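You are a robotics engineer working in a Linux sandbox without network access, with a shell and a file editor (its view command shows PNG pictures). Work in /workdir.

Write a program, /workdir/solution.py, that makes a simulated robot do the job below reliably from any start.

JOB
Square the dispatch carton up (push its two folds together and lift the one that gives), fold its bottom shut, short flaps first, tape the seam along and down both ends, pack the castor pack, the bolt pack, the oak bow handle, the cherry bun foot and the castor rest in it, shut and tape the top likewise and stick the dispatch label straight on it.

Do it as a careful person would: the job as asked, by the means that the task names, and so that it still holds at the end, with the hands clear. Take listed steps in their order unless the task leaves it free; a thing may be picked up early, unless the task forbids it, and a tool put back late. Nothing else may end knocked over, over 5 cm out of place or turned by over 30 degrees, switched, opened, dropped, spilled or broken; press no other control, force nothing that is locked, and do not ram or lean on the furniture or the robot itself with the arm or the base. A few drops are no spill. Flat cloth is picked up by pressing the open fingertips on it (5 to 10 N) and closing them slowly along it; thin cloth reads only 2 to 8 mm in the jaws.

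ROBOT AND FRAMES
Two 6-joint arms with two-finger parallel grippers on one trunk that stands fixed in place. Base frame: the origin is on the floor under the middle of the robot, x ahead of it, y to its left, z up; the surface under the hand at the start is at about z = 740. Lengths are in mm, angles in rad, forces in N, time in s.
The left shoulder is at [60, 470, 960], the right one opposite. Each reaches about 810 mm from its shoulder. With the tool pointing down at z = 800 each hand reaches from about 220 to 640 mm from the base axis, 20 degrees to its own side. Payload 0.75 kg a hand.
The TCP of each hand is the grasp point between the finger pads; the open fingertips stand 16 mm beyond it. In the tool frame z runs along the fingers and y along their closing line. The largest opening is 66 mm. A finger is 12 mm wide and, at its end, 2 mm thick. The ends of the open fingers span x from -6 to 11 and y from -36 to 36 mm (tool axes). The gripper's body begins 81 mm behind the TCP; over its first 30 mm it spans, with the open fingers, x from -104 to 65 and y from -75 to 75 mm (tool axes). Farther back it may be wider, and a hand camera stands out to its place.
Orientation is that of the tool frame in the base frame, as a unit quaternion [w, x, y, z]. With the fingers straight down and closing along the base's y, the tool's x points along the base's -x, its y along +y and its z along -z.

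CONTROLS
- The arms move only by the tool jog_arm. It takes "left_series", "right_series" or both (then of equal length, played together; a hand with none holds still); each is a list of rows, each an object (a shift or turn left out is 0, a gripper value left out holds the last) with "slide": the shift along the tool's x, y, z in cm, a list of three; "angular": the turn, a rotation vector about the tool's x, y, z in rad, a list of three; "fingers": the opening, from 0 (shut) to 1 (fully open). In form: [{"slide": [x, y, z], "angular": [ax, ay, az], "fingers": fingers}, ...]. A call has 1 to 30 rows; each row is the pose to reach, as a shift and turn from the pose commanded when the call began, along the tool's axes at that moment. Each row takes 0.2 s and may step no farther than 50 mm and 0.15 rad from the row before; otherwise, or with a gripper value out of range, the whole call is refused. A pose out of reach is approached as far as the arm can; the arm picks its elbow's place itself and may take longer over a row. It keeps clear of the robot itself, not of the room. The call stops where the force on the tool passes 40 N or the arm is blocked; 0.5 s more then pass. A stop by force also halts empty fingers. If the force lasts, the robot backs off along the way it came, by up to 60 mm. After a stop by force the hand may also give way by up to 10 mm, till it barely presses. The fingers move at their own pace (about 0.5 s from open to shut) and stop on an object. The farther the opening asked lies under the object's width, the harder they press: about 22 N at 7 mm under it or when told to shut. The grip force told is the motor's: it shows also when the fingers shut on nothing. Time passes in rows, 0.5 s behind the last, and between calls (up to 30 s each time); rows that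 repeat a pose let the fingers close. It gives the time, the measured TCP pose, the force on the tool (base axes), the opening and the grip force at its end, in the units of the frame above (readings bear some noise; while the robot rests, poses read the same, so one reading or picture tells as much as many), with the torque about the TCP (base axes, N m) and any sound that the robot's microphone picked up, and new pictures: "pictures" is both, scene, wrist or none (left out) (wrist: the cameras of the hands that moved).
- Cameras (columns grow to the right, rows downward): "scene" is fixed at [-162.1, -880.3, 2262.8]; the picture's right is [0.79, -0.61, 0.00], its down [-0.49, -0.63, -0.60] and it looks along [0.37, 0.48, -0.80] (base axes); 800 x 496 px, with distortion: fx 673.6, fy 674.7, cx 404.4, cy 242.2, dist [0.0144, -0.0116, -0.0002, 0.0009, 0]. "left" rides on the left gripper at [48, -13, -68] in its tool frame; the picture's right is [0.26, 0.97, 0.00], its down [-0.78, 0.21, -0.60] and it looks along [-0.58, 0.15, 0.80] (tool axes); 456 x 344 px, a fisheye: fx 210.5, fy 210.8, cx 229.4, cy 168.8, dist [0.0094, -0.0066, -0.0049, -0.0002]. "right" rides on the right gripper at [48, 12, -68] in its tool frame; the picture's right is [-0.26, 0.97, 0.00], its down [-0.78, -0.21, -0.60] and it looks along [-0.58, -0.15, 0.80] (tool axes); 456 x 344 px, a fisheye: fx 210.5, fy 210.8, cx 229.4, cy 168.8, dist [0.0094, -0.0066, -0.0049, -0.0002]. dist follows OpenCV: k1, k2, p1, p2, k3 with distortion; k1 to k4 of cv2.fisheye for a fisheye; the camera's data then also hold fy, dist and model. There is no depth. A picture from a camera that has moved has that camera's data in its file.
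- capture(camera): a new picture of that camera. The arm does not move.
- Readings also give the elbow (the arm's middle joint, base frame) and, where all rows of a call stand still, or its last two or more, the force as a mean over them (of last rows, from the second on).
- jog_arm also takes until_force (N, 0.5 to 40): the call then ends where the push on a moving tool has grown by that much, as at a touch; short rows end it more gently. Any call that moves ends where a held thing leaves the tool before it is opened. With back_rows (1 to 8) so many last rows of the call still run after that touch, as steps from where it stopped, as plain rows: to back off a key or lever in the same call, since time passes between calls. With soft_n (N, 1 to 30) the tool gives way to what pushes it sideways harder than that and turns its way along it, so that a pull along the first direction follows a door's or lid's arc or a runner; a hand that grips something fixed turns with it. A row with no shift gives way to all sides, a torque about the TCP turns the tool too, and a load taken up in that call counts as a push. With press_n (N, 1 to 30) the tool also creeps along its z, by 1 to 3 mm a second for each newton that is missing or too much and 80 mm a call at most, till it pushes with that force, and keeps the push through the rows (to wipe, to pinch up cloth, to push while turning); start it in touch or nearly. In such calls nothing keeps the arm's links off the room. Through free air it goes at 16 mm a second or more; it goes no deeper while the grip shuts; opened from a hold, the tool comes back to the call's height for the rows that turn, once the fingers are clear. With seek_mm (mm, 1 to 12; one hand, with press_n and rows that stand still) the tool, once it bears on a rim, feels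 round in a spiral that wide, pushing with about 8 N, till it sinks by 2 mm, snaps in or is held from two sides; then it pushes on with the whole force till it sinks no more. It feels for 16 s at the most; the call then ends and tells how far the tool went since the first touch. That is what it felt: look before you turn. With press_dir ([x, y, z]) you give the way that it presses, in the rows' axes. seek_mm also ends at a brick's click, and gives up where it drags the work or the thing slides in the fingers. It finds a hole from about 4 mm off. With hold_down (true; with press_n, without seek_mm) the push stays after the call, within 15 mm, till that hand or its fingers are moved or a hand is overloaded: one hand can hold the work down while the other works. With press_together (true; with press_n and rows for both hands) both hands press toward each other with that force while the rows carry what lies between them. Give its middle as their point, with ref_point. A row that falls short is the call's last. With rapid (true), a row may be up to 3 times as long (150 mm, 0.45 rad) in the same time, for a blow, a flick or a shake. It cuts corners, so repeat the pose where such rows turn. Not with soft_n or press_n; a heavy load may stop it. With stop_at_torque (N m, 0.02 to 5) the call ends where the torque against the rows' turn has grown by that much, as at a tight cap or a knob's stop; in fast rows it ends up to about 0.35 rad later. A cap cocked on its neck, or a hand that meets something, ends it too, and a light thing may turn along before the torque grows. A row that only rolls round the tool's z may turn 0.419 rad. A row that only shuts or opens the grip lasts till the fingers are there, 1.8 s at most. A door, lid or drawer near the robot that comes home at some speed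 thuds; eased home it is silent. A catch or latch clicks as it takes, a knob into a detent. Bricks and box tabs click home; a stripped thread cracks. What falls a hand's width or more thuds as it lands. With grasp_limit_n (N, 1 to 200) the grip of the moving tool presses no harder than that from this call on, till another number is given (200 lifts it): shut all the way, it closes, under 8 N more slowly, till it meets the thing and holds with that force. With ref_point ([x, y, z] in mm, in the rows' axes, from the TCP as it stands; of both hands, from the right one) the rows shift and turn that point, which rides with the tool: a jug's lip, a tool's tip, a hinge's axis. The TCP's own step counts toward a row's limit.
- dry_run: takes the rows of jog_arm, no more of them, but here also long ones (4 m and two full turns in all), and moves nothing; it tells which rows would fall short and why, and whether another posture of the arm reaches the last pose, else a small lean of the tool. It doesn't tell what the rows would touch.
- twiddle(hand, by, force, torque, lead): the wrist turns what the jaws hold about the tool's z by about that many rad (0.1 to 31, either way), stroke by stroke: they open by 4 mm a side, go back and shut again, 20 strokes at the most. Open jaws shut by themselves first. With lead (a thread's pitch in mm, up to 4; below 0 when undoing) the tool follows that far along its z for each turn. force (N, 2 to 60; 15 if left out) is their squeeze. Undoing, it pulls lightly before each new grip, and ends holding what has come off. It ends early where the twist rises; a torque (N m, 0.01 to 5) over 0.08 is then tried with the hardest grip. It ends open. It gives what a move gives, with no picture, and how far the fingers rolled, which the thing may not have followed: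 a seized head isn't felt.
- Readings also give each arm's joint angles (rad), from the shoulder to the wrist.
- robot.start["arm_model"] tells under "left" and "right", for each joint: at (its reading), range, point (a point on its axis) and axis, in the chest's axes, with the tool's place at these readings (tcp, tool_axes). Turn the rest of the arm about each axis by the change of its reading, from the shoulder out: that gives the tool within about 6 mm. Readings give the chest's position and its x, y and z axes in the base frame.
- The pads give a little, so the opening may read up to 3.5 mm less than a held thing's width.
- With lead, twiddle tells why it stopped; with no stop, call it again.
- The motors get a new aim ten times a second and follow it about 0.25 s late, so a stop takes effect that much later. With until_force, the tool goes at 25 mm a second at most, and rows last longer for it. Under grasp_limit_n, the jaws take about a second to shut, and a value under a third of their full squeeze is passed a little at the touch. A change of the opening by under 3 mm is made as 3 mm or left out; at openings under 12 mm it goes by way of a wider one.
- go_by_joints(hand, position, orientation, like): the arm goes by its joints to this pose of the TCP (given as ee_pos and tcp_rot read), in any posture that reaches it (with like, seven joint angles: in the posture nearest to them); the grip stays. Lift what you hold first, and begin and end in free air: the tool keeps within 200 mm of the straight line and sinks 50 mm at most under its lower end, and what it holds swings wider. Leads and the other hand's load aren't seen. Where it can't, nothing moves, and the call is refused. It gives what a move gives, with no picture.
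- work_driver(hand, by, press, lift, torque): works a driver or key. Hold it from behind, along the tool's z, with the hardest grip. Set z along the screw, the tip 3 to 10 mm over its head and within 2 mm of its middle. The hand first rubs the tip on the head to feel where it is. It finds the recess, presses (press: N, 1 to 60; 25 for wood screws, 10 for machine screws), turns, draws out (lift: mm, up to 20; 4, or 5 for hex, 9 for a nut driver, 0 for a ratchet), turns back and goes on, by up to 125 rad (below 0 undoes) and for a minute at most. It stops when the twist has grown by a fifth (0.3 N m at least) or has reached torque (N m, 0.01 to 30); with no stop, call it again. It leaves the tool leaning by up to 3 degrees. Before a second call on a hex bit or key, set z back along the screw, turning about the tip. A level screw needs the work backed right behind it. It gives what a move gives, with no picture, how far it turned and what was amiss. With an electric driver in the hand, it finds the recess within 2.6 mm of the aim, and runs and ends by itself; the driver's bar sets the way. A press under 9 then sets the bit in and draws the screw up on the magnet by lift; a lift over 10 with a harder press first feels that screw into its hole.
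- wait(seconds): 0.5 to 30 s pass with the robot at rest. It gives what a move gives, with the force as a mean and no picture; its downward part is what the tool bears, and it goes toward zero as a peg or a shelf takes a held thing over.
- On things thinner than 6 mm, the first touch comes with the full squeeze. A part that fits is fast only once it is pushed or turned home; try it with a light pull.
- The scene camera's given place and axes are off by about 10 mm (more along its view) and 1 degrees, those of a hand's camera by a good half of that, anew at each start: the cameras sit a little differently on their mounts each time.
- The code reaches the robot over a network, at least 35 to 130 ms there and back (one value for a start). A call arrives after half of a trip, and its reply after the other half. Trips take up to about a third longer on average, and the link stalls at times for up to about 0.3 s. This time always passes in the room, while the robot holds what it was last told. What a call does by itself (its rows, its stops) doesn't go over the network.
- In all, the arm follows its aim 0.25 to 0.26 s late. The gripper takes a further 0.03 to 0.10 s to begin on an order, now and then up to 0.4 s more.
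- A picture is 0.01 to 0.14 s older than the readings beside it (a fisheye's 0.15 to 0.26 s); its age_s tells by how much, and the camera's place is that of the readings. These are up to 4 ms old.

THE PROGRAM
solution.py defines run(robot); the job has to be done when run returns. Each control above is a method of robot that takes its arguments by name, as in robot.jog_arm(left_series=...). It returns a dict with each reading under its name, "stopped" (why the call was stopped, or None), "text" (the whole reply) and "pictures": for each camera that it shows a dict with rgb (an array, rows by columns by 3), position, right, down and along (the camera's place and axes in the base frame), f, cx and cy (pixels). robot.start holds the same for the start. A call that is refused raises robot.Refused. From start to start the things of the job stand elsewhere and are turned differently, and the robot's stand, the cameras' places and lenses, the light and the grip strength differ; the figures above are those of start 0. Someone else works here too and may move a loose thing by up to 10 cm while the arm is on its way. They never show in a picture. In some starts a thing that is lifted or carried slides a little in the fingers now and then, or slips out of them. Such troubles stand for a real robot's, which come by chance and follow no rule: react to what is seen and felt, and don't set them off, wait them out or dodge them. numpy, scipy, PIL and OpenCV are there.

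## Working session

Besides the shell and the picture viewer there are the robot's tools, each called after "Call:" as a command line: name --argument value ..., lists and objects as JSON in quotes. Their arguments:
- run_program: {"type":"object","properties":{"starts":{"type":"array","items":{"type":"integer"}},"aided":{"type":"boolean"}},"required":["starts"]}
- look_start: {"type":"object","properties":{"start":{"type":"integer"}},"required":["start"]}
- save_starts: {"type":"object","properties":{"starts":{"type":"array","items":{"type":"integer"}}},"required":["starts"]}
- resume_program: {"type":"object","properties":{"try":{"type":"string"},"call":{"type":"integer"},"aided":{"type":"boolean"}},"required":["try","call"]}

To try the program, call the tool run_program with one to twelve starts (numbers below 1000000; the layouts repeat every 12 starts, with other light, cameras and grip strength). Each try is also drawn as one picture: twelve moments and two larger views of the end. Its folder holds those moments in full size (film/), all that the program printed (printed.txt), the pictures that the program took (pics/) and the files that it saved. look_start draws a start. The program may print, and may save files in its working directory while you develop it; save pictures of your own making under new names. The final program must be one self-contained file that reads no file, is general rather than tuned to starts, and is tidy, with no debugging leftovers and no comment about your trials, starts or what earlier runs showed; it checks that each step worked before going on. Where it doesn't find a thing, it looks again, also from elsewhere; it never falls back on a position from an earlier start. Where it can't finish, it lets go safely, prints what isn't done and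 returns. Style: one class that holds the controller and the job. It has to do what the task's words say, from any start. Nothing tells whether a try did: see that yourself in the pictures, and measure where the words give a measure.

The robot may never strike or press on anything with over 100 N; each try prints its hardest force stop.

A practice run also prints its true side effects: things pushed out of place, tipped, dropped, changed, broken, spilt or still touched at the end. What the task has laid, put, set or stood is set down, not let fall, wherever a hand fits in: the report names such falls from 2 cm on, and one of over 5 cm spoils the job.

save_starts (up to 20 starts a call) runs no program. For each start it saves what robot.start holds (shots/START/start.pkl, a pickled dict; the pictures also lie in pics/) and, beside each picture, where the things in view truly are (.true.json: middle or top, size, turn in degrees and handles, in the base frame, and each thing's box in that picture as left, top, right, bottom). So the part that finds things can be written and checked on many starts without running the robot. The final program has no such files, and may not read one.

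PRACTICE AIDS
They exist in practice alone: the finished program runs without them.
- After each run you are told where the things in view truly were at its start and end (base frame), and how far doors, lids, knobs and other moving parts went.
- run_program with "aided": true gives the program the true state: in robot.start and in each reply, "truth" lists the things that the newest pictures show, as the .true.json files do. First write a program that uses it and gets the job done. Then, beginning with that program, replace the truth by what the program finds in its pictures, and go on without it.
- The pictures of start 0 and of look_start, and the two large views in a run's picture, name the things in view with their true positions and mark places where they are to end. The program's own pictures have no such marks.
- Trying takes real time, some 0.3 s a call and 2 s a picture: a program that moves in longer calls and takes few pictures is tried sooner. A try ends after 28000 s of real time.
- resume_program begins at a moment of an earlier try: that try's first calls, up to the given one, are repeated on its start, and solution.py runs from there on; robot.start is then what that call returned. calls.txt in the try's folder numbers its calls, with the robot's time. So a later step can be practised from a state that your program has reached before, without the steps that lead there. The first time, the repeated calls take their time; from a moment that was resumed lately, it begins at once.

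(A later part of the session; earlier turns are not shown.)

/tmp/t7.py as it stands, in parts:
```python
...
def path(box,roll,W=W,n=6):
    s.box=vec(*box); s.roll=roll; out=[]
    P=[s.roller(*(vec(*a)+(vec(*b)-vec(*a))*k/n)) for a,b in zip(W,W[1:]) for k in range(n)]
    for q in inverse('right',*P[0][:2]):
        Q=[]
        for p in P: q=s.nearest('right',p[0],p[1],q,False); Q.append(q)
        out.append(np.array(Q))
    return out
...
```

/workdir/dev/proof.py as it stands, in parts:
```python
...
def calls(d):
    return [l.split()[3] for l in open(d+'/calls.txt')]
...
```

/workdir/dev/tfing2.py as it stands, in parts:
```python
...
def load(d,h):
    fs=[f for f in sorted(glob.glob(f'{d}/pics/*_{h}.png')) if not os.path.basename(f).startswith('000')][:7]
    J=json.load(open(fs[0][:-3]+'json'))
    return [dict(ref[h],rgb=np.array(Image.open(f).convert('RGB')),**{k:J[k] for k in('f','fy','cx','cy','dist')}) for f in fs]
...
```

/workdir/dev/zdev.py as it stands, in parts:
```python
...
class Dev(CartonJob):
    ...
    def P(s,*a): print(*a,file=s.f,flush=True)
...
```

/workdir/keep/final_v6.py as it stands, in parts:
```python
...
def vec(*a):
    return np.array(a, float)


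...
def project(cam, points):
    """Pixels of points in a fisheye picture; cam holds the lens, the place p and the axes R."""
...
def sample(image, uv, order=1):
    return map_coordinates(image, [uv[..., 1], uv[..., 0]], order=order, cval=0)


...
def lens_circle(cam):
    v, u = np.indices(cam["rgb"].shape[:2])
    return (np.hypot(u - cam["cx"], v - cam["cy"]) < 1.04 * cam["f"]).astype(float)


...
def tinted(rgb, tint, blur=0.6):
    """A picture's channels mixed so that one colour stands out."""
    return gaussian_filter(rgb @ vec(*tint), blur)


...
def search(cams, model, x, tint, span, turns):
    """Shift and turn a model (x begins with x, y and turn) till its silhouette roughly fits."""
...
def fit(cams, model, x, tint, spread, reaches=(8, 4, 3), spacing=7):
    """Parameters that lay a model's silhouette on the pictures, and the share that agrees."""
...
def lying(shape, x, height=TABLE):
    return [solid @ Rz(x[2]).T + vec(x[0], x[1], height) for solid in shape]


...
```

```bash
cd /workdir && cp keep/final_v6.py solution.py && grep -n "in hand\|measured\|astride\|>>" runs/122_start132/log.txt | tail -32 | cut -c1-170; sed -n 100,120p runs/122_start132/calls.txt; for s in 108_start85 108_start86 109_start101 109_start105 111_start116; do echo $s; cut -c1-120 runs/$s/printed.txt; done
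```

```text
29:   in hand [ 0.2  5.6 57.5  1.1  0. ] 1.00 [-308.5   73.2  -64.4]
30:109 measured g57 tw-1.3 true [-310.   85.  -65.] model [-309.   73.  -64.] F [ 0.5 -0.8 -6.9]
32:   astride 4
33:   in hand [ 0.4  5.6 57.1  1.2 -0. ] 0.99 [-185.9   -3.3   -3.9]
34:116 measured g56 tw-1.4 true [-178.   -3.    5.] model [-186.   -3.   -4.] F [ 4.1  2.6 -5.3]
36:  >> 118 heard: rip
38:  >> 119 heard: rip
42:   in hand [ 0.7  5.4 58.2  2.2 -0. ] 0.99 [-115.2    1.8   15.9]
43:122 measured g57 tw-0.2 true [-104.    1.   20.] model [-112.    2.   17.] F [-1.8 -4.1 -3.4]
44:  >> 123 heard: rip, rip
46:   in hand [ 0.9  5.  59.   2.   0. ] 0.96 [-65.    3.4  11.7]
47:124 measured g58 tw-0.0 true [-55.   2.  13.] model [-62.   3.  11.] F [-2.   0.8  8.9]
48:  >> 127 heard: rip
50:   in hand [ 0.6  5.  59.6  2.4 -0. ] 0.97 [20.8  0.2 12.6]
51:128 measured g60 tw-0.1 true [32.  2. 12.] model [25.  0. 12.] F [-1.7  2.4  7.9]
52:  >> 129 heard: rip, rip
54:   in hand [ 0.6  4.9 59.7  2.5 -0. ] 0.97 [103.   -0.9  14.4]
55:130 measured g59 tw0.4 true [113.  -1.  12.] model [107.  -1.  13.] F [-1.8  2.   3.7]
58:   in hand [ 0.8  2.8 60.5  3.3 -0. ] 0.94 [135.2   2.   -7.1]
59:133 measured g60 tw-0.4 true [146.   7. -17.] model [139.   2. -12.] F [ 1.3  0.2 -3.6]
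60:  >> 134 heard: rip
64:  >> 137 heard: snap
100 208.2 s jog_arm
101 208.3 s capture
102 213.7 s jog_arm
103 213.8 s capture
104 215.3 s jog_arm
105 215.4 s capture
106 216.9 s jog_arm
107 218.5 s jog_arm
108 224.3 s jog_arm
109 224.5 s capture
110 225.6 s jog_arm
111 225.7 s capture
112 227.9 s jog_arm
113 228.7 s jog_arm
114 231.0 s jog_arm
115 236.6 s jog_arm
116 236.7 s capture
117 238.2 s jog_arm
118 239.4 s jog_arm
119 241.3 s jog_arm
120 244.3 s jog_arm
108_start85
Setback at 228 s: a move ended early: stopped in row 25 (right hand): the held thing left the tool; the commanded pose i
The carton is packed, taped and labelled.
108_start86
Setback at 601 s: a move ended early: stopped in row 17 (right hand): the held thing left the tool; the commanded pose i
The carton is packed, taped and labelled.
109_start101
Setback at 302 s: a move ended early: stopped in row 13 (right hand): the held thing left the tool; the commanded pose i
The carton is packed, taped and labelled.
109_start105
Setback at 217 s: a move ended early: stopped in row 7 (right hand): the held thing left the tool; the commanded pose is
The carton is packed, taped and labelled.
111_start116
Setback at 395 s: a move ended early: stopped in row 4 (left hand): the held thing left the tool; the commanded pose is 
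Setback at 490 s: the oak bow handle was not gripped properly.
Setback at 687 s: a move ended early: stopped in row 9 (right hand): the held thing left the tool; the commanded pose is
The carton is packed, taped and labelled.
```

```bash
cd /workdir && cat dev/p0.py
```

```text
"""Square up, tape, pack, close and label a dispatch carton with two soft arms."""
from contextlib import suppress
from typing import NamedTuple

import cv2
import numpy as np
from scipy.ndimage import gaussian_filter, map_coordinates
from scipy.optimize import least_squares
from scipy.spatial.transform import Rotation


# ---------------------------------------------------------------- geometry (mm, degrees)

def vec(*a):
    return np.array(a, float)


def norm(v):
    return float(np.linalg.norm(v))


def unit(v):
    return np.asarray(v, float) / norm(v)


def sind(d):
    return np.sin(np.radians(d))


def cosd(d):
    return np.cos(np.radians(d))


def wrap(a, period=360.0):
    return (a + period / 2) % period - period / 2


def heading(v):
    return float(np.degrees(np.arctan2(v[1], v[0])))


def rot(v):
    """Rotation matrix of a rotation vector in radians."""
    return cv2.Rodrigues(np.asarray(v, float))[0]


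def rotvec(R):
    return Rotation.from_matrix(R).as_rotvec()


def Rx(d):
    return rot([np.radians(d), 0, 0])


def Ry(d):
    return rot([0, np.radians(d), 0])


def Rz(d):
    return rot([0, 0, np.radians(d)])


def axes(z, y):
    """Orientation with this z axis and its y axis as near to y as can be."""
    z = unit(z)
    y = unit(y - z * np.dot(y, z))
    return np.column_stack([np.cross(y, z), y, z])


X, Y, Z = np.eye(3)
DOWN = axes(-Z, Y)
TABLE = 740.0


def leaning(head, lean, roll=0):
    """Tool tipped from straight down toward a heading; at roll 0 its camera is underneath."""
    return Rz(head) @ Ry(-lean) @ DOWN @ Rz(roll)


# ---------------------------------------------------------------- the arms

HANDS = ("left", "right")
SIDE = {"left": 1, "right": -1}
UPPER_ARM, FOREARM, HAND, ELBOW_BEND, TIP = 305.9, 300.0, 200.0, 0.1965, 16.0
FULL_OPEN, WRIST_REACH = 66.0, 596.0
JOINT_LOW = vec(-3.054, -1.815, 0.3, -3.054, -1.833, -3.054)
JOINT_HIGH = vec(3.054, 1.222, 3.107, 3.054, 2.199, 3.054)
STIFFNESS = vec(72, 250, 227, 70, 160, 22)                  # N m / rad
FRICTION = np.radians([0.25, 0.6, 0.58, 0.25, 0.18, 0.4])   # lag behind the command
SAG = np.radians([0, 0.13, 0.15, 0.85, 0.5, 0])             # per N m of own weight
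FLEX = np.radians([0, 0, 0, 1.1, 0.5, 0])                   # per N m, unseen by the motors
HAND_OUTLINE = np.array([(x, y * s, z) for s in (-1, 1) for x, y, z in (
    (0, 36, 16), (0, 45, -35), (0, 75, -81), (0, 75, -115), (-104, 25, -81), (-104, 25, -125),
    (65, 25, -65), (65, 25, -110), (0, 35, -200))], float)


def shoulder(hand):
    return vec(60, 470 * SIDE[hand], 960)


def forward(hand, q):
    """TCP, tool axes, Jacobian (m, rad) and the joint torques of the arm's own weight."""
    s, base = -SIDE[hand], shoulder(hand)
    waist = rot([0, 0, s * q[0]])
    elbow = base + waist @ rot([0, q[1] + ELBOW_BEND, 0])[:, 2] * UPPER_ARM
    fore = waist @ rot([0, q[1] + q[2], 0])
    wrist = elbow + fore[:, 2] * FOREARM
    rolled = fore @ rot([0, 0, s * q[3]])
    bent = rolled @ rot([0, q[4], 0])
    R = bent @ rot([0, 0, s * q[5]])
    p = wrist + HAND * R[:, 2]
    axis = np.array([s * Z, waist[:, 1], waist[:, 1], s * fore[:, 2], rolled[:, 1], s * R[:, 2]])
    pivot = np.array([base, base, elbow, wrist, wrist, wrist])
    lever = np.cross(axis, p - pivot) / 1000
    weight = np.zeros(6)
    for newton, place, n in ((8, (base + elbow) / 2, 2), (9, (elbow + wrist) / 2, 3),
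                             (9, wrist + 70 * R[:, 2], 6)):
        arm = (place - pivot[:n]) / 1000
        weight[:n] -= newton * (axis[:n, 0] * arm[:, 1] - axis[:n, 1] * arm[:, 0])
    return p, R, np.hstack([lever, axis]).T, weight


def inverse(hand, p, R):
    """Joint angles of both wrist postures; none when the pose is out of reach."""
    s = -SIDE[hand]
    w = p - HAND * R[:, 2] - shoulder(hand)
    d = norm(w)
    if not 60 < d < UPPER_ARM + FOREARM - 0.5:
        return []
    yaw, pitch = np.arctan2(w[1], w[0]), np.arctan2(np.hypot(w[0], w[1]), w[2])
    a = pitch - np.arccos((UPPER_ARM ** 2 + d * d - FOREARM ** 2) / (2 * UPPER_ARM * d))
    b = pitch + np.arccos((FOREARM ** 2 + d * d - UPPER_ARM ** 2) / (2 * FOREARM * d))
    M = (rot([0, 0, yaw]) @ rot([0, b, 0])).T @ R
    bend = np.arccos(np.clip(M[2, 2], -1, 1))
    roll, spin = np.arctan2(M[1, 2], M[0, 2]), np.arctan2(M[2, 1], -M[2, 0])
    return [vec(s * yaw, a - ELBOW_BEND, b - a + ELBOW_BEND, s * wrap(roll + k, 2 * np.pi),
                sign * bend, s * wrap(spin + k, 2 * np.pi)) for sign, k in ((1, 0), (-1, np.pi))]


def joint_margin(q):
    return float(np.min(np.minimum(q - JOINT_LOW, JOINT_HIGH - q)))


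def gap(points, place, bulk):
    """How far points stay from a block on the table: half length, half width and height."""
    return np.max(np.abs((points - vec(*place[:2], TABLE)) @ Rz(place[2])) - bulk, 1).min()


def at_tip(p, R, *rest):
    """Waypoint that puts the fingertips, not the TCP, at p."""
    return (p - TIP * R[:, 2], R, *rest)


# ---------------------------------------------------------------- pictures

def project(cam, points):
    """Pixels of points in a fisheye picture; cam holds the lens, the place p and the axes R."""
    c = (np.asarray(points, float) - cam["p"]) @ cam["R"]
    r = np.hypot(c[..., 0], c[..., 1]) + 1e-9
    t = np.minimum(np.arctan2(r, c[..., 2]), 1.5)
    k, t2 = cam["dist"], t * t
    s = np.where(t < 1.3, t * (1 + t2 * (k[0] + t2 * (k[1] + t2 * (k[2] + t2 * k[3])))), 2 * t) / r
    return np.stack([cam["f"] * s * c[..., 0] + cam["cx"], cam["fy"] * s * c[..., 1] + cam["cy"]], -1)


def sample(image, uv, order=1):
    return map_coordinates(image, [uv[..., 1], uv[..., 0]], order=order, cval=0)


def edge_points(edges, spacing):
    """Points, directions and outward normals along edges (from, to, outward)."""
    rows = []
    for a, b, out in edges:
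        n = max(2, round(norm(b - a) / spacing))
        rows += [(a + (b - a) * (k + 0.5) / n, unit(b - a), out) for k in range(n)]
    return tuple(np.array(rows).transpose(1, 0, 2))


def edge_normals(cam, P, T, N):
    u = project(cam, P)
    t = project(cam, P + T) - u
    n = np.stack([-t[..., 1], t[..., 0]], -1) / (np.linalg.norm(t, axis=-1, keepdims=True) + 1e-9)
    return u, n * np.sign(((project(cam, P + N) - u) * n).sum(-1, keepdims=True))


def find_edges(cam, image, mask, P, T, N, reach, least=12):
    """Where the image falls off most steeply, within reach pixels across each edge point."""
    u, n = edge_normals(cam, P, T, N)
    s = np.arange(-reach - 1.5, reach + 1.6, 0.5)
    uv = u[:, None] + s[None, :, None] * n[:, None]
    v, m = sample(image, uv), sample(mask, uv, 0) > 0
    fall = (v[:, :-4] - v[:, 4:]) * (m[:, :-4] & m[:, 4:])
    s = s[2:-2]
    k = np.clip((fall * (1 - 0.3 * (s / reach) ** 2)).argmax(1), 1, len(s) - 2)
    a, b, c = (fall[np.arange(len(k)), k + d] for d in (-1, 0, 1))
    shift = s[k] + np.clip(0.25 * (a - c) / np.minimum(a - 2 * b + c, -1e-6), -0.5, 0.5)
    seen = m[:, m.shape[1] // 2]
    return u + shift[:, None] * n, n, seen & (b > least) & (a > 0) & (c > 0), seen


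def fill(cam, solids, grow=0):
    """Mask of convex solids, each given by its corners."""
    mask = np.zeros(cam["rgb"].shape[:2], np.uint8)
    k = np.linspace(0, 1, 5)[:, None, None, None]
    for corners in solids:
        corners = np.asarray(corners, float)
        uv = project(cam, corners[None, None] * k + corners[None, :, None] * (1 - k)).reshape(-1, 2)
        cv2.fillConvexPoly(mask, cv2.convexHull(np.round(uv * 8).astype(np.int32)), 1, shift=3)
    return cv2.dilate(mask, np.ones((2 * grow + 1,) * 2, np.uint8)) > 0


def lens_circle(cam):
    v, u = np.indices(cam["rgb"].shape[:2])
    return (np.hypot(u - cam["cx"], v - cam["cy"]) < 1.04 * cam["f"]).astype(float)


def nudged(cam, x):
    """The camera shifted by x[:3] mm and turned by x[3:] mrad."""
    return dict(cam, p=cam["p"] + x[:3], R=rot(x[3:] / 1000) @ cam["R"])


def grid(*ranges):
    return np.stack(np.meshgrid(*ranges, indexing="ij"), -1).reshape(-1, len(ranges))


def contrast(cam, image, mask, P, T, N, step):
    """Mean fall of the image across edge points; P may hold many guesses at once."""
    u, n = edge_normals(cam, P, T, N)
    a, b = u - step * n, u + step * n
    return ((sample(image, a) - sample(image, b)) * sample(mask, a, 0) * sample(mask, b, 0)).mean(-1)


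def resect(cam, image, mask, model, reaches, spread):
    """Camera pose that lays a model's edges on the picture, its information matrix, and the
    share of the edge points in view that agree."""
    P, T, N = model
    x = np.zeros(6)
    for reach in reaches:
        U, n, ok, seen = find_edges(nudged(cam, x), image, mask, P, T, N, reach)
        fit = least_squares(
            lambda x: np.r_[((project(nudged(cam, x), P[ok]) - U[ok]) * n[ok]).sum(1), x / spread * reach / 6],
            x, loss="cauchy", f_scale=reach / 5, max_nfev=15)
        x = fit.x
    J = fit.jac[:-6]
    return nudged(cam, x), J.T @ J, np.sum(np.abs(fit.fun[:-6]) < 1) / max(seen.sum(), 40)


def tinted(rgb, tint, blur=0.6):
    """A picture's channels mixed so that one colour stands out."""
    return gaussian_filter(rgb @ vec(*tint), blur)


def outline(cam, solids, spacing):
    """Points on the silhouette of convex solids: the weights that mix the solids' corners into
    them, their directions and their outward normals."""
    def seen(points):
        local = (points - cam["p"]) @ facing
        return local[:, :2] / np.maximum(local[:, 2:], 1)

    corners, first, hulls, rows = np.vstack(solids), 0, [], []
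    facing = axes(corners.mean(0) - cam["p"], cam["R"][:, 1])
    for solid in solids:
        hull = first + cv2.convexHull(seen(solid).astype(np.float32), returnPoints=False)[:, 0]
        first += len(solid)
        ring = seen(corners[hull])
        out = (np.roll(ring, -1, 0) - ring) @ [[0, -1], [1, 0]]
        out /= np.linalg.norm(out, axis=1, keepdims=True) + 1e-9
        hulls.append((out, (out * ring).sum(1)))
        ahead = spacing / 2
        for a, b, normal in zip(hull, np.roll(hull, -1), out):
            length = norm(corners[b] - corners[a])
            marks = np.arange(ahead, length, spacing)
            rows += [(a, b, mark / length, *normal) for mark in marks]
            ahead += len(marks) * spacing - length
    rows = np.array(rows)
    A, B = np.eye(first)[rows[:, :2].astype(int).T]
    W, N = A + rows[:, 2:3] * (B - A), rows[:, 3:] @ facing[:, :2].T
    free = np.all([(seen(W @ corners + N * step) @ out.T > limit).any(1)
                   for out, limit in hulls for step in (0.2, 5)], 0)
    T = (B - A) @ corners
    return W[free], (T / np.linalg.norm(T, axis=1, keepdims=True))[free], N[free]


def search(cams, model, x, tint, span, turns):
    """Shift and turn a model (x begins with x, y and turn) till its silhouette roughly fits."""
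    shifts = grid(*[np.linspace(-span, span, 13)] * 2, [0])
    images = [tinted(cam["rgb"], tint, 1 + span / 40) for cam in cams]
    best = []
    for turn in turns:
        solids, score = model(x + turn * np.eye(len(x))[2]), 0
        for cam, image in zip(cams, images):
            W, T, N = outline(cam, solids, 6 + span / 5)
            score += contrast(cam, np.minimum(image, 110), cam["mask"], W @ np.vstack(solids) + shifts[:, None],
                              T, N, 2 + span / 15)
        best.append((score.max(), *shifts[score.argmax(), :2], turn))
    return x + np.r_[max(best)[1:], np.zeros(len(x) - 3)]


def fit(cams, model, x, tint, spread, reaches=(8, 4, 3), spacing=7):
    """Parameters that lay a model's silhouette on the pictures, and the share that agrees."""
    images, start = [tinted(cam["rgb"], tint) for cam in cams], x
    for reach in reaches:
        solids, found, count = model(x), [], 0
        for cam, image in zip(cams, images):
            W, T, N = outline(cam, solids, spacing)
            U, n, ok, seen = find_edges(cam, image, cam["mask"], W @ np.vstack(solids), T, N, reach)
            found.append((cam, W[ok], U[ok], n[ok]))
            count += max(seen.sum(), len(W) / 3)

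        def misses(x, found=found):
            corners = np.vstack(model(x))
            return np.concatenate([((project(cam, W @ corners) - U) * n).sum(1) for cam, W, U, n in found])

        x = least_squares(lambda x: np.r_[misses(x), (x - start) / spread], x, loss="cauchy",
                          f_scale=reach / 3, max_nfev=10).x
    slack = [1.2 + 1.5 * cam["f"] / np.linalg.norm(W @ np.vstack(solids) - cam["p"], axis=1) for cam, W, _, _ in found]
    return x, np.sum(np.abs(misses(x)) < np.concatenate(slack)) / count


# ---------------------------------------------------------------- the things

LENGTH, WIDTH, HEIGHT, FLAP, BOARD = 240.0, 170.0, 101.0, 85.0, 3.5
REACH = 136.0                       # from the walls' middle to the edge of a straight flap
CENTRE_HEIGHT = {0: 53.0, 90: 88.5, 180: REACH, 270: 88.5}      # by the roll about the seam
TAN, RED = (1, 0, -1), (2, -3, 0)
VIEWS = ((320, 170, 1130, 0), (300, 170, 1010, -70), (340, 120, 1030, -50), (470, 260, 1020, 5),
         (430, 290, 960, 10), (460, 280, 1000, 85), (290, 240, 1150, 105))     # eye and heading
MIDDLE = vec(390, -10, 90)          # x, y and heading of the seam where the carton is turned over
BENCH = vec(420, -80, 136)          # where it is taped
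DESK = vec(405, -50, 134)           # and where it is labelled


def block(a, b, c):
    return grid([-a / 2, a / 2], [-b / 2, b / 2], [0, c])


def lathe(*rings):
    return np.array([(r * cosd(a), r * sind(a), z) for r, z in rings for a in range(0, 360, 15)])


def lying(shape, x, height=TABLE):
    return [solid @ Rz(x[2]).T + vec(x[0], x[1], height) for solid in shape]


class Item(NamedTuple):
    """A thing to pack: its solids (it is gripped by the first), its colour, its width in the fingers,
    its place in the carton (along, across), the hand's lean that keeps it between the short flaps,
    how far across it is then shoved to make room, and the item that it stands on."""
    name: str
    shape: list
    tint: tuple
    grip: float
    place: tuple
    lean: float = 12
    shoved_to: float = 0
    on: str = ""

    @property
    def size(self):
        return np.ptp(np.vstack(self.shape), axis=0)

    @property
    def round(self):
        return abs(self.size[0] / self.size[1] - 1) < 0.2

    def tipped(self, angle):
        """The item as it lies on its side or back, where a fall can leave it."""
        solids = [solid @ (Ry if self.round else Rx)(angle).T for solid in self.shape]
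        corners, (along, across) = np.vstack(solids), self.place
        wider = max(0, np.ptp(corners[:, 1]) - self.size[1])
        return self._replace(shape=[solid - (*solids[0].mean(0)[:2], corners[:, 2].min()) for solid in solids],
                             grip=np.ptp(solids[0][:, 1]) - 1, place=(along, across - np.sign(across) * wider / 2))

    @property
    def fallen(self):
        return [self.tipped(angle) for angle in (90, 180, 270)]


# Tall things stay in the middle, since the short flaps dip into both ends when they are creased.
ITEMS = (Item("castor pack", [block(85, 45, 34)], (-0.7, 1.4, -0.7), 44, (-2, -60)),
         Item("bolt pack", [block(75, 48, 30)], (-1, 0, 1), 47, (-4, 7), 12, -16),
         Item("oak bow handle", [block(110, 14, 12) + 18 * Z, *(block(16, 16, 18) + s * X for s in (-40, 40))],
              TAN, 14, (-2, 62), 18),
         Item("cherry bun foot", [lathe((20, 0), (27, 10), (27, 20), (22, 38))], (1.3, -2, 0.7), 53, (-1, -12),
              on="bolt pack"),
         Item("castor rest", [lathe((25, 0), (24, 19))], (0.25, 0.25, 0), 48, (68, 0), -15))
FLOOR, GENTLE = 7.5, 8              # the carton's inner floor, and a grip that lets nothing shoot out

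# The tape gun about the place where it is gripped: ahead, toward the roll's side, and across.
GUN = [lathe((53.8, -22), (53.8, 28.5)) + vec(75, 26, 0), block(127, 19, 34) + vec(-49.5, 0, -17)]
HUB, ROLLER, HANDLE = lathe((38, 20), (38, 21)) + vec(78, 28, 0), vec(180, -33, 0), 22.0
STOCK = np.vstack([grid([-60, 15 - a], [b - 10, 10 - b], [c - 17, 17 - c]) for a, b, c in 5 - 5 * np.eye(3)])
GUN_GRIP = vec(0, 6, 56, 0, 0)      # as gun_in_tool takes it
GUN_OUTLINE = np.array([(u, v, w) for u, v in ((191, -44), (75, 79), (130, 27), (20, 27), (-115, 0))
                        for w in (-29, 29)], float)
LABEL, LABEL_HEIGHT, WHITE = vec(114, 76), 815.0, (0, 0, 0.5)
PINCH, LABEL_ACROSS = 16.0, 43.0    # how far the fingers reach onto it, and its place beside the seam


def gun_solids(x):
    return lying(GUN, x, TABLE + 29)


def label_solids(x):
    """The label on its feeder: x, y, turn and, where it is given, by how much it lies higher."""
    return lying([block(*LABEL, 0.5)], x, LABEL_HEIGHT + sum(x[3:]))


def finger_edges():
    edges = []
    for s in (-1, 1):
        edges += [(vec(-1, 33 * s, 16), vec(7, 33 * s, 16), Z)] * 4
        edges += [(vec(-3, 33 * s, 16), vec(-12, 33 * s, -34), -X),
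                  (vec(8, 35 * s, 16), vec(20, 46 * s, -34), vec(1, s, 0))]
    return edge_points(edges, 2.6)


def finger_solids(opening):
    rings = [(17, -4, 9, 3), (-40, -14, 24, 17), (-52, -16, 28, 40), (-85, -20, 28, 40)]
    return [[(x, s * (opening / 2 + y), z) for z, x0, x1, thick in pair for x in (x0, x1) for y in (0, thick)]
            for s in (-1, 1) for pair in zip(rings, rings[1:])]


def flat_edges():
    """Outline of the flat carton about the middle of the wall that it lies on."""
    edges = [(vec(-45, 120, 3.5), vec(45, 120, 3.5), Y), (vec(-45, -290, 12), vec(45, -290, 12), -Y)]
    for s in (-1, 1):
        edges += [(vec(136 * s, -285, 13.5), vec(136 * s, -55, 13.5), s * X),
                  (vec(136 * s, -42, 3.5), vec(136 * s, 115, 3.5), s * X),
                  (vec(55 * s, 118, 3.5), vec(131 * s, 118, 3.5), Y),
                  (vec(55 * s, -288, 13.5), vec(131 * s, -288, 13.5), -Y)]
    return edge_points(edges, 7)


def flat_solids(x):
    """The carton on its front wall: x, y, turn and the angle to which its end walls have risen."""
    rise = vec(-WIDTH * cosd(x[3]), WIDTH * sind(x[3]))
    section = ((119, 0), (119, 7), (-119, 0), rise + (-119, 0), rise + (-119, 7), rise + (119, 7))
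    return lying([np.array([(a, *point) for a in (-REACH, REACH) for point in section])], x)


def carton(x, roll, bends):
    """Solids of the opened carton. x holds x, y, the seam's heading and the angle by which it is
    racked; bends holds the angles of the short and long flaps, of the bottom and of the top."""
    solids = [block(LENGTH + 2 * BOARD, WIDTH + 2 * BOARD, HEIGHT) - HEIGHT / 2 * Z]
    for end, (short, long) in zip((-1, 1), bends):
        flaps = (block(BOARD, WIDTH - 4, FLAP) @ Ry(short) + vec((LENGTH + BOARD) / 2, 0, 47),
                 block(LENGTH - 4, BOARD, FLAP) @ Rx(-long) + vec(0, (WIDTH + BOARD) / 2, 51))
        solids += [flap * (side, side, end) for flap in flaps for side in (-1, 1)]
    shape = Rz(x[2]) @ Rx(roll) @ (np.eye(3) + sind(x[3]) * np.outer(X, Y))
    return [solid @ shape.T + vec(x[0], x[1], TABLE + CENTRE_HEIGHT[roll]) for solid in solids]


def placed(model, p, R):
    P, T, N = model
    return P @ R.T + p, T @ R.T, N @ R.T


class Trouble(Exception):
    """A step could not be done."""
```

```bash
cd /workdir && cat dev/p2.py
```

```text
    def seat(self, view, mount=None):
        """The camera in its tool's frame."""
        cam = dict(view, p=view["seat"][0], R=view["seat"][1])
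        return nudged(cam, self.mount[view["hand"]] if mount is None else mount)

    def camera(self, view, offset=None, mount=None):
        """The camera in the base frame."""
        h = view["hand"]
        p, R = forward(h, view["q"] + (self.offset[h] if offset is None else offset))[:2]
        cam = self.seat(view, mount)
        return dict(cam, p=p + R @ cam["p"], R=R @ cam["R"])

    def clear_part(self, view):
        """The part of a picture that is inside the lens circle and not behind the fingers."""
        return lens_circle(view) * ~fill(self.seat(view), finger_solids(view["opening"]), 3)

    # ------------------------------------------------------------ calibration

    def find_fingers(self, views):
        """Camera place in the tool, from the open fingers. In the mean of several pictures they are
        dark and grey against the card, whatever glare a single one has."""
        image = -np.mean([tinted(v["rgb"], (1, 0, -0.6)) for v in views], 0)
        cam, (P, T, N), mask = self.seat(views[0], np.zeros(6)), finger_edges(), np.ones_like(image)
        shifts = grid(*[np.arange(-16, 16.1, 2)] * 3)
        best = shifts[contrast(cam, image, mask, P[::3] - shifts[:, None], T[::3], N[::3], 3).argmax()]
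        return resect(nudged(cam, np.r_[best, 0, 0, 0]), image, mask, (P, T, N), (6, 4, 2),
                      vec(5, 5, 5, 10, 10, 10))

    def find_flat(self, view):
        """Rough x, y and turn of the flat carton anywhere on the table."""
        cam, image, mask = self.camera(view), tinted(view["rgb"], TAN), self.clear_part(view)
        image = gaussian_filter(np.clip(image, 0, 110), 3)
        spots = grid(np.arange(250, 650, 12), np.arange(-200, 280, 12), [TABLE])
        best = []
        for turn in range(-48, 49, 6):
            P, T, N = placed([a[::3] for a in flat_edges()], 0, Rz(turn))
            score = contrast(cam, image, mask, P + spots[:, None], T, N, 6)
            best.append((score.max(), *spots[score.argmax()][:2], turn))
        return vec(*max(best)[1:])

    def sight_flat(self, view, flat):
        """The camera's pose as the flat carton shows it, in the carton's frame."""
        cam, image, mask = self.camera(view), tinted(view["rgb"], TAN), self.clear_part(view)
        C = Rz(flat[2])
        cam.update(p=C.T @ (cam["p"] - vec(*flat[:2], TABLE)), R=C.T @ cam["R"])
        P, T, N = (a[::2] for a in flat_edges())
        turns = grid(*[np.arange(-175, 176, 35)] * 3)
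        turned = np.einsum("kji,nj->kni", Rotation.from_rotvec(turns / 1000).as_matrix(), P - cam["p"])
        score = contrast(cam, gaussian_filter(np.clip(image, 0, 110), 2), mask, turned + cam["p"], T, N, 5)
        return max((resect(nudged(cam, np.r_[0, 0, 0, turns[k]]), image, mask, flat_edges(),
                           (12, 8, 4, 3), vec(15, 15, 15, 50, 50, 50)) for k in np.argsort(-score)[:3]),
                   key=lambda sight: sight[2])

    def adjust(self, fingers, sights, flat):
        """Joint zeros, camera mounts and the carton's place that suit all sightings best."""
        def whiten(information, spread):
            covariance = np.linalg.inv(information + 1e-6 * np.eye(6)) + np.diag(spread ** 2)
            return np.linalg.inv(np.linalg.cholesky(covariance))

        def miss(cam, seen, p=0, C=np.eye(3)):
            return np.r_[C.T @ (cam["p"] - p) - seen["p"], rotvec(C.T @ cam["R"] @ seen["R"].T) * 1000]

        tips = {h: whiten(fingers[h][1], vec(0.7, 0.7, 0.7, 4, 4, 4)) for h in HANDS}
        weights = [whiten(sight[1], vec(2, 2, 2, 5, 5, 5)) for sight in sights]
        spread = np.tile(np.r_[np.radians([1.5, 1.2, 1.2, 3, 3, 3]) * 1000, 5, 5, 5, 10, 10, 10], 2)

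        def errors(x):
            own = dict(zip(HANDS, x[:24].reshape(2, 2, 6)))
            out = [x[:24] / spread, (x[24:] - flat) / 500]
            out += [tips[h] @ miss(self.seat(fingers[h][0], own[h][1]), fingers[h][0]) for h in HANDS]
            for (seen, _, _), weight in zip(sights, weights):
                zeros, mount = own[seen["hand"]]
                out.append(weight @ miss(self.camera(seen, zeros / 1000, mount), seen,
                                        vec(*x[24:26], TABLE), Rz(x[26])))
            return np.concatenate(out)

        start = np.concatenate([np.r_[self.offset[h] * 1000, self.mount[h]] for h in HANDS] + [flat])
        fit = least_squares(errors, start, loss="soft_l1", f_scale=2, max_nfev=8, diff_step=None)
        for h, (zeros, mount) in zip(HANDS, fit.x[:24].reshape(2, 2, 6)):
            self.offset[h], self.mount[h] = zeros / 1000, mount
        return fit.x[24:], np.abs(fit.fun[39:]).reshape(-1, 6).max(1)

    def calibrate_from(self, views):
        fingers = {h: self.find_fingers([v for v in views if v["hand"] == h]) for h in HANDS}
        flat, _ = self.adjust(fingers, [], np.zeros(3))
        flat, sights, misfit = self.find_flat(views[0]), [], [np.inf]
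        for view in views:
            sight = self.sight_flat(view, flat)
            if sight[2] > 0.6:
                sights.append(sight)
                flat, misfit = self.adjust(fingers, sights, flat)
        if any(sum(s[0]["hand"] == h for s in sights) < 3 for h in HANDS) or np.median(misfit) > 3:
            return None
        return flat

    def calibrate(self):
        """Look at the flat carton from several sides: that gives its place and the arms' errors."""
        for h in HANDS:
            with suppress(Trouble):
                self.jump(h, self.posture(h, [(self.pose(h)[0] + 30 * Z, DOWN)])[1])
        target = vec(440, -40, TABLE)
        for higher in (0, 25, -20):
            views = []
            for pair in zip(VIEWS, VIEWS[::-1]):
                self.swing({h: [self.view_pose(h, target, vec(x, y * SIDE[h], z + higher), head * SIDE[h])]
                            for h, (x, y, z, head) in zip(HANDS, pair)}, hold=1)
                views += [self.look(h) for h in HANDS]
                if len(views) == 2:
                    flat = self.find_flat(views[0])
                    target[:2] = np.clip(flat[:2] - 85 * Rz(flat[2])[:2, 1], (360, -100), (520, 10))
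            flat = self.calibrate_from(views)
            if flat is not None:
                return flat
        raise Trouble("the flat carton was not found")


    # ------------------------------------------------------------ looking

    def sight(self, h):
        view = self.look(h)
        return dict(self.camera(view), mask=self.clear_part(view))

    def peek(self, target, eyes, up=15):
        """Pictures of a target from each hand's eye point, or from as near to it as the arm gets."""
        def merit(h, way):
            room = gap(way[0] + HAND_OUTLINE @ way[1].T, self.box, self.bulk)
            return self.posture(h, [way])[0] - 0.1 * way[1][2, 2] + min(0, room - 40) / 50

        def pose(h):
            for nearer in range(0, 121, 30):
                eye = eyes[h] + nearer * unit((shoulder(h) - eyes[h]) * (1, 1, 0))
                way = max((self.view_pose(h, target, eye, head, up) for head in range(-135, 136, 15)),
                          key=lambda way: merit(h, way))
                if self.posture(h, [way])[2] > 0:
                    break
            return way

        self.swing({h: [(*pose(h), self.goal[h][2] if self.holds(h) else FULL_OPEN)] for h in eyes}, hold=1)
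        return [self.sight(h) for h in eyes]

    def match_box(self, cams, roll, bends):
        """The pose at which the carton in a given state suits the pictures best, and how well."""
        def model(x):
            return carton(x, roll, bends)

        best = (np.r_[self.box, self.rack], 0)
        for span, turn in ((30, 8), (120, 32)):
            x = search(cams, model, np.r_[self.box, self.rack], TAN, span, np.linspace(-turn, turn, 9))
            x = search(cams, model, x, TAN, 18, (-4, -2, 0, 2, 4))
            loose = 0.1 if bends[0, 1] > 80 else 10
            best = max(best, fit(cams, model, x, TAN, vec(30, 30, 10, loose)), key=lambda b: b[1])
            if best[1] > 0.7:
                break
        self.showfit(cams, model, best)
        return best

    def expect(self, roll, end=0, bends=None):
        """Note the state that a step is about to give the carton; the next look has to confirm it."""
        self.former = self.former or (self.roll, self.bends.copy())
        self.roll = roll
        if bends:
            self.bends[end] = bends

    def fit_box(self, cams):
        """Bring what is known of the carton into line with pictures; tells whether they show it."""
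        state = self.roll, self.bends
        x, share = self.match_box(cams, *state)
        if self.former and share < 0.85:
            other, rival = self.match_box(cams, *self.former)
            if rival > share + 0.03:
                x, share, state = other, rival, self.former
        if share > 0.55:
            self.box, self.rack, (self.roll, self.bends), self.former = x[:3], x[3], state, None
        return share > 0.55

    def find_box(self):
        """Look at the carton with the empty hands; tells whether it is as and where it was expected."""
        box, roll, bends = self.box, self.roll, self.bends.copy()
        if self.gun_rest and self.holds("right") and norm(self.goal["right"][0] - self.gun_park[0]) > 5:
            self.stand_aside("left")
            self.swing({"right": [self.gun_park]})
        for back, side, high in ((70, 200, 170), (20, 260, 120), (120, 240, 200)):
            top = vec(*np.clip(self.box[:2], (350, -110), (480, 60)), TABLE + self.bulk[2])
            eyes = {h: top + vec(-back, side * SIDE[h], high) for h in HANDS if not self.holds(h)}
            if self.fit_box(self.peek(top - self.bulk[2] / 2 * Z, eyes)):
                return self.roll == roll and (self.bends == bends).all() and norm(self.box[:2] - box[:2]) < 22
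        raise Trouble("the carton is not where and how it should be")
```

```bash
cd /workdir && python3 - <<'E'
import re
for d,t in (('108_start85',228),('108_start86',601),('109_start101',302),('109_start105',217),('111_start116',687),('121_start132',236)):
    L=[l.split() for l in open(f'runs/{d}/calls.txt')]
    i=min(range(len(L)),key=lambda k:abs(float(L[k][1])-t)+(0 if L[k][3]=='jog_arm' else 5))
    print(d,L[i][0],' '.join(f"{l[3][0]}{float(l[1])-float(p[1]):.1f}" for p,l in zip(L[i-13:i],L[i-12:i+1])))
E
cat dev/e_drop.py; cat dev/resume.txt; cat runs/121_start132/pics/182_right.json
```

```text
108_start85 113 j2.3 j3.9 c0.0 c0.1 j2.2 c0.1 j5.3 c0.1 j1.4 c0.1 j1.8 j1.5 j5.7
108_start86 311 j2.1 j4.0 c0.1 c0.0 j2.9 c0.1 j5.1 c0.1 j1.6 c0.0 j1.7 j1.7 j4.3
109_start101 162 c0.1 c0.0 j5.0 c0.1 j2.7 c0.0 j2.8 c0.0 j1.5 c0.0 j2.0 j1.6 j3.0
109_start105 108 j2.4 j3.9 c0.1 c0.1 j2.9 c0.0 j6.1 c0.1 j1.4 c0.1 j1.5 j1.6 j1.9
111_start116 344 j2.1 j3.9 c0.0 c0.1 j2.9 c0.1 j5.3 c0.1 j1.6 c0.0 j1.4 j1.6 j2.5
121_start132 115 c0.1 j1.7 c0.1 j1.7 j1.6 j5.9 c0.1 j1.0 c0.2 j2.0 j0.8 j2.2 j5.6
def exp(s):
    h='left'
    rng=np.random.default_rng(int(s.now['t']*10))
    def truth(item):
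        s.call('capture',camera='scene'); t=s.T().get(item.name)
        if not t: s.call('capture',camera='left'); t=s.T().get(item.name)
        return t and (t['centre'],t['yaw'],t['tilt'])
    for item in ITEMS[2:]+ITEMS[:2]:
        for up in (0,70,150):
            try:
                s.survey([item]+[i for i in ITEMS if i is not item])
                if s.spots[item.name] is None: s.P('NOT FOUND',s.n,item.name); break
                s.pick(item); p,R=s.goal[h][:2]; a=truth(item)
                home = shoulder(h)[:2] - p[:2]
                if up: s.move({h:[(vec(*(p[:2] + up/150*unit(home) * max(0, norm(home) - 480)),p[2]+up),R)]},step=25)
                s.grip({h:s.width(h)+3.5},3); s.forget_load(h); s.call('wait',seconds=1)
                s.P('DROP',s.n,item.name,60+up,a,'->',truth(item)); s.draw_back(); s.snap()
            except Trouble as t: s.P('FAIL',s.n,item.name,t,truth(item)); s.forget_load(h); s.draw_back()
/workdir/runs/015_start3/snaps/17.pkl
/workdir/runs/015_start10/snaps/17.pkl
/workdir/runs/015_start10/snaps/17.pkl
/workdir/runs/015_start3/snaps/17.pkl
/workdir/runs/015_start10/snaps/17.pkl
/workdir/runs/015_start10/snaps/17.pkl
/workdir/runs/022_start3/snaps/25.pkl
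/workdir/runs/021_start10/snaps/24.pkl
/workdir/runs/021_start10/snaps/24.pkl
/workdir/runs/024_start3/snaps/30.pkl
/workdir/runs/015_start10/snaps/17.pkl
/workdir/runs/026_start3/snaps/36.pkl
/workdir/runs/025_start10/snaps/38.pkl
/workdir/runs/025_start10/snaps/38.pkl
/workdir/runs/025_start10/snaps/38.pkl
/workdir/runs/026_start3/snaps/36.pkl
/workdir/runs/026_start3/snaps/36.pkl
/workdir/runs/026_start3/snaps/36.pkl
/workdir/runs/026_start3/snaps/36.pkl
/workdir/runs/031_start3/snaps/42.pkl
/workdir/runs/031_start3/snaps/48.pkl
/workdir/runs/033_start6/snaps/33.pkl
/workdir/runs/033_start6/snaps/33.pkl
/workdir/runs/035_start6/snaps/36.pkl
/workdir/runs/035_start6/snaps/36.pkl
/workdir/runs/033_start6/snaps/33.pkl
/workdir/runs/038_start6/snaps/50.pkl
/workdir/runs/038_start6/snaps/50.pkl
/workdir/runs/038_start6/snaps/46.pkl
/workdir/runs/038_start6/snaps/46.pkl
/workdir/runs/038_start6/snaps/40.pkl
/workdir/runs/038_start6/snaps/40.pkl
/workdir/runs/038_start6/snaps/40.pkl
/workdir/runs/038_start6/snaps/40.pkl
/workdir/runs/038_start6/snaps/40.pkl
/workdir/runs/038_start6/snaps/40.pkl
/workdir/runs/045_start6/snaps/45.pkl
/workdir/runs/046_start6/snaps/63.pkl
/workdir/runs/046_start6/snaps/63.pkl
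/workdir/runs/046_start6/snaps/63.pkl
/workdir/runs/046_start6/snaps/63.pkl
/workdir/runs/046_start6/snaps/63.pkl
/workdir/runs/051_start6/snaps/91.pkl
/workdir/runs/052_start6/snaps/98.pkl
/workdir/runs/052_start6/snaps/98.pkl
/workdir/runs/054_start6/snaps/114.pkl
/workdir/runs/055_start6/snaps/124.pkl
/workdir/runs/055_start6/snaps/124.pkl
/workdir/runs/056_start6/snaps/141.pkl
/workdir/runs/057_start6/snaps/165.pkl
/workdir/runs/057_start6/snaps/165.pkl
/workdir/runs/057_start6/snaps/165.pkl
/workdir/runs/057_start6/snaps/165.pkl
/workdir/runs/057_start6/snaps/165.pkl
/workdir/runs/060_start6/snaps/249.pkl
/workdir/runs/061_start6/snaps/297.pkl
/workdir/runs/061_start6/snaps/297.pkl
/workdir/runs/061_start6/snaps/297.pkl
/workdir/runs/062_start6/snaps/316.pkl
/workdir/runs/062_start6/snaps/334.pkl
/workdir/runs/062_start6/snaps/334.pkl
/workdir/runs/062_start6/snaps/334.pkl
/workdir/runs/064_start6/snaps/324.pkl
/workdir/runs/062_start6/snaps/334.pkl
/workdir/runs/067_start6/snaps/352.pkl
/workdir/runs/067_start6/snaps/353.pkl
/workdir/runs/062_start6/snaps/334.pkl
/workdir/runs/076_start28/snaps/99.pkl
/workdir/runs/081_start31/snaps/131.pkl
/workdir/runs/081_start23/snaps/293.pkl
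/workdir/runs/081_start23/snaps/291.pkl
/workdir/runs/085_start34/snaps/212.pkl
/workdir/runs/085_start39/snaps/214.pkl
/workdir/runs/085_start26/snaps/213.pkl
/workdir/runs/085_start39/snaps/214.pkl
/workdir/runs/085_start34/snaps/298.pkl
/workdir/runs/085_start39/snaps/296.pkl
/workdir/runs/088_start44/snaps/234.pkl
/workdir/runs/088_start44/snaps/207.pkl
/workdir/runs/088_start42/snaps/99.pkl
/workdir/runs/092_start50/snaps/116.pkl
/workdir/runs/092_start54/snaps/99.pkl
/workdir/runs/092_start50/snaps/99.pkl
/workdir/runs/092_start50/snaps/99.pkl
/workdir/runs/092_start54/snaps/99.pkl
/workdir/runs/097_start71/snaps/405.pkl
/workdir/runs/097_start71/snaps/405.pkl
/workdir/runs/099_start71/snaps/422.pkl
/workdir/runs/099_start71/snaps/422.pkl
/workdir/runs/097_start71/snaps/405.pkl
/workdir/runs/104_start78/snaps/206.pkl
/workdir/runs/105_start78/snaps/390.pkl
/workdir/runs/106_start78/snaps/421.pkl
/workdir/runs/113_start112/snaps/41.pkl
/workdir/runs/113_start112/snaps/41.pkl
/workdir/runs/113_start112/snaps/41.pkl
/workdir/runs/113_start112/snaps/41.pkl
/workdir/runs/113_start112/snaps/41.pkl
/workdir/runs/113_start112/snaps/41.pkl
{"position": [537.4, -216.8, 986.5], "right": [-0.7243, -0.6738, -0.1465], "down": [-0.6887, 0.7172, 0.1065], "along": [0.0334, 0.1781, -0.9835], "f": 210.5, "cx": 229.4, "cy": 168.8, "fy": 210.8, "dist": [0.0094, -0.0066, -0.0049, -0.0002], "model": "fisheye", "age_s": 0.186}
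```

```bash
cd /workdir && cat > dev/t_red.py <<'E'
import sys,glob,json,os
sys.path.insert(0,'/workdir'); sys.path.insert(0,'/workdir/dev')
import importlib.util, numpy as np
from PIL import Image
sp=importlib.util.spec_from_file_location('S','/workdir/keep/final_v6.py'); S=importlib.util.module_from_spec(sp); sp.loader.exec_module(S)
import proof,re
from multiprocessing import Pool
def cam(d,n):
    f=[p for p in sorted(glob.glob(f'{d}/pics/*.png')) if not os.path.basename(p).startswith('000')]
    k=sum(c=='capture' for c in proof.calls(d)[:n]); f=f[k-1]
    j=json.load(open(f[:-4]+'.json')); c=dict(j,rgb=np.array(Image.open(f).convert('RGB')),p=np.array(j['position']),R=np.array([j['right'],j['down'],j['along']]).T)
    c['mask']=S.lens_circle(c); return c
def red(c,x):
    uv=S.project(c,S.lying([np.outer(range(-60,1,6),S.X)],x,S.TABLE+46)[0])
    return S.sample(S.tinted(c['rgb'],(1,-2,1)),uv)
def one(d):
    s=''.join({'capture':'c','jog_arm':'j','wait':'w'}.get(k,'o') for k in proof.calls(d))
    out=[]
    for m in re.finditer('cjcjcjjjcjc',s):
        n=m.start()+3; c=cam(d,n)
        x0=np.r_[c['p'][:2],0]
        x=S.search([c],S.gun_solids,x0,S.TAN,80,np.arange(-48,49,8)); x=S.search([c],S.gun_solids,x,S.TAN,30,range(-8,9,4)); x,q=S.fit([c],S.gun_solids,x,S.TAN,S.vec(20,20,10),(8,4,3),5)
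        out.append(f'{n}: q{q:.2f} r{np.median(red(c,x)):.0f}')
    return d[-12:]+' '+' | '.join(out)
if __name__=='__main__':
    with Pool(2) as P:
        for r in P.imap(one,sys.argv[1:]): print(r)
E
python3 dev/t_red.py runs/121_* runs/118_* runs/111_* runs/109_*
```

```text
121_start132 103: q0.83 r107
121_start133 108: q0.83 r85 | 307: q0.81 r86
121_start134 103: q0.82 r111 | 304: q0.82 r102
121_start135 103: q0.96 r89 | 304: q0.97 r101
121_start136 103: q0.87 r102 | 318: q0.86 r101
121_start137 103: q0.67 r92 | 303: q0.68 r108
121_start138 103: q0.84 r100 | 308: q0.87 r108 | 366: q0.86 r102
121_start139 103: q0.96 r98 | 304: q0.96 r98
121_start140 108: q0.63 r98 | 321: q0.62 r92
121_start141 103: q0.72 r118 | 319: q0.75 r121
121_start142 114: q0.81 r96 | 315: q0.81 r101
121_start143 103: q0.79 r115 | 328: q0.78 r117
118_start120 103: q0.99 r100 | 311: q0.99 r101
118_start121 108: q0.69 r89 | 307: q0.69 r92
118_start122 103: q0.99 r101 | 302: q0.96 r98
118_start123 103: q0.81 r96 | 135: q0.80 r95 | 167: q0.78 r97 | 194: q0.80 r101 | 405: q0.81 r94
118_start124 103: q0.73 r102 | 308: q0.72 r106
118_start125 103: q0.71 r90 | 307: q0.70 r91
118_start126 103: q1.00 r97 | 310: q0.99 r103
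118_start127 108: q0.88 r91 | 308: q0.85 r88
118_start128 108: q0.87 r86 | 307: q0.98 r90
118_start129 103: q1.00 r110 | 319: q1.00 r108
118_start130 103: q0.87 r101 | 305: q0.90 r101
118_start131 103: q0.96 r87 | 309: q0.97 r82 | 355: q0.96 r85 | 401: q0.96 r85 | 455: q0.95 r90
111_start108 103: q0.82 r97 | 305: q0.85 r101
111_start109 108: q0.52 r107 | 309: q0.58 r132 | 355: q0.57 r117
111_start110 103: q1.00 r93 | 351: q1.00 r98
111_start111 103: q0.72 r110 | 306: q0.72 r101
111_start112 103: q0.99 r102 | 308: q0.99 r97
111_start113 103: q0.74 r102 | 304: q0.74 r102
111_start114 118: q0.63 r114 | 327: q0.63 r107
111_start115 103: q0.76 r90
111_start116 108: q0.76 r102 | 372: q0.77 r98
111_start117 103: q0.99 r112 | 320: q0.99 r112
111_start118 103: q0.92 r88 | 308: q0.93 r84
111_start119 103: q0.70 r91 | 313: q0.70 r92
109_start100 103: q0.99 r109 | 318: q0.99 r89
109_start101 103: q0.87 r98 | 190: q0.95 r106 | 391: q0.97 r101
109_start102 103: q0.97 r87 | 312: q0.98 r96
109_start103 103: q0.79 r99 | 384: q0.78 r111
109_start104 108: q0.74 r92 | 311: q0.73 r90
109_start105 136: q0.75 r100 | 353: q0.73 r119
109_start106 103: q0.81 r92 | 306: q0.85 r98
109_start107 103: q0.94 r97 | 329: q0.94 r97
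/109_start96 103: q0.86 r111 | 311: q0.90 r102
/109_start97 108: q0.68 r124 | 326: q0.68 r120
/109_start98 103: q0.61 r95 | 306: q0.61 r91
/109_start99 
```

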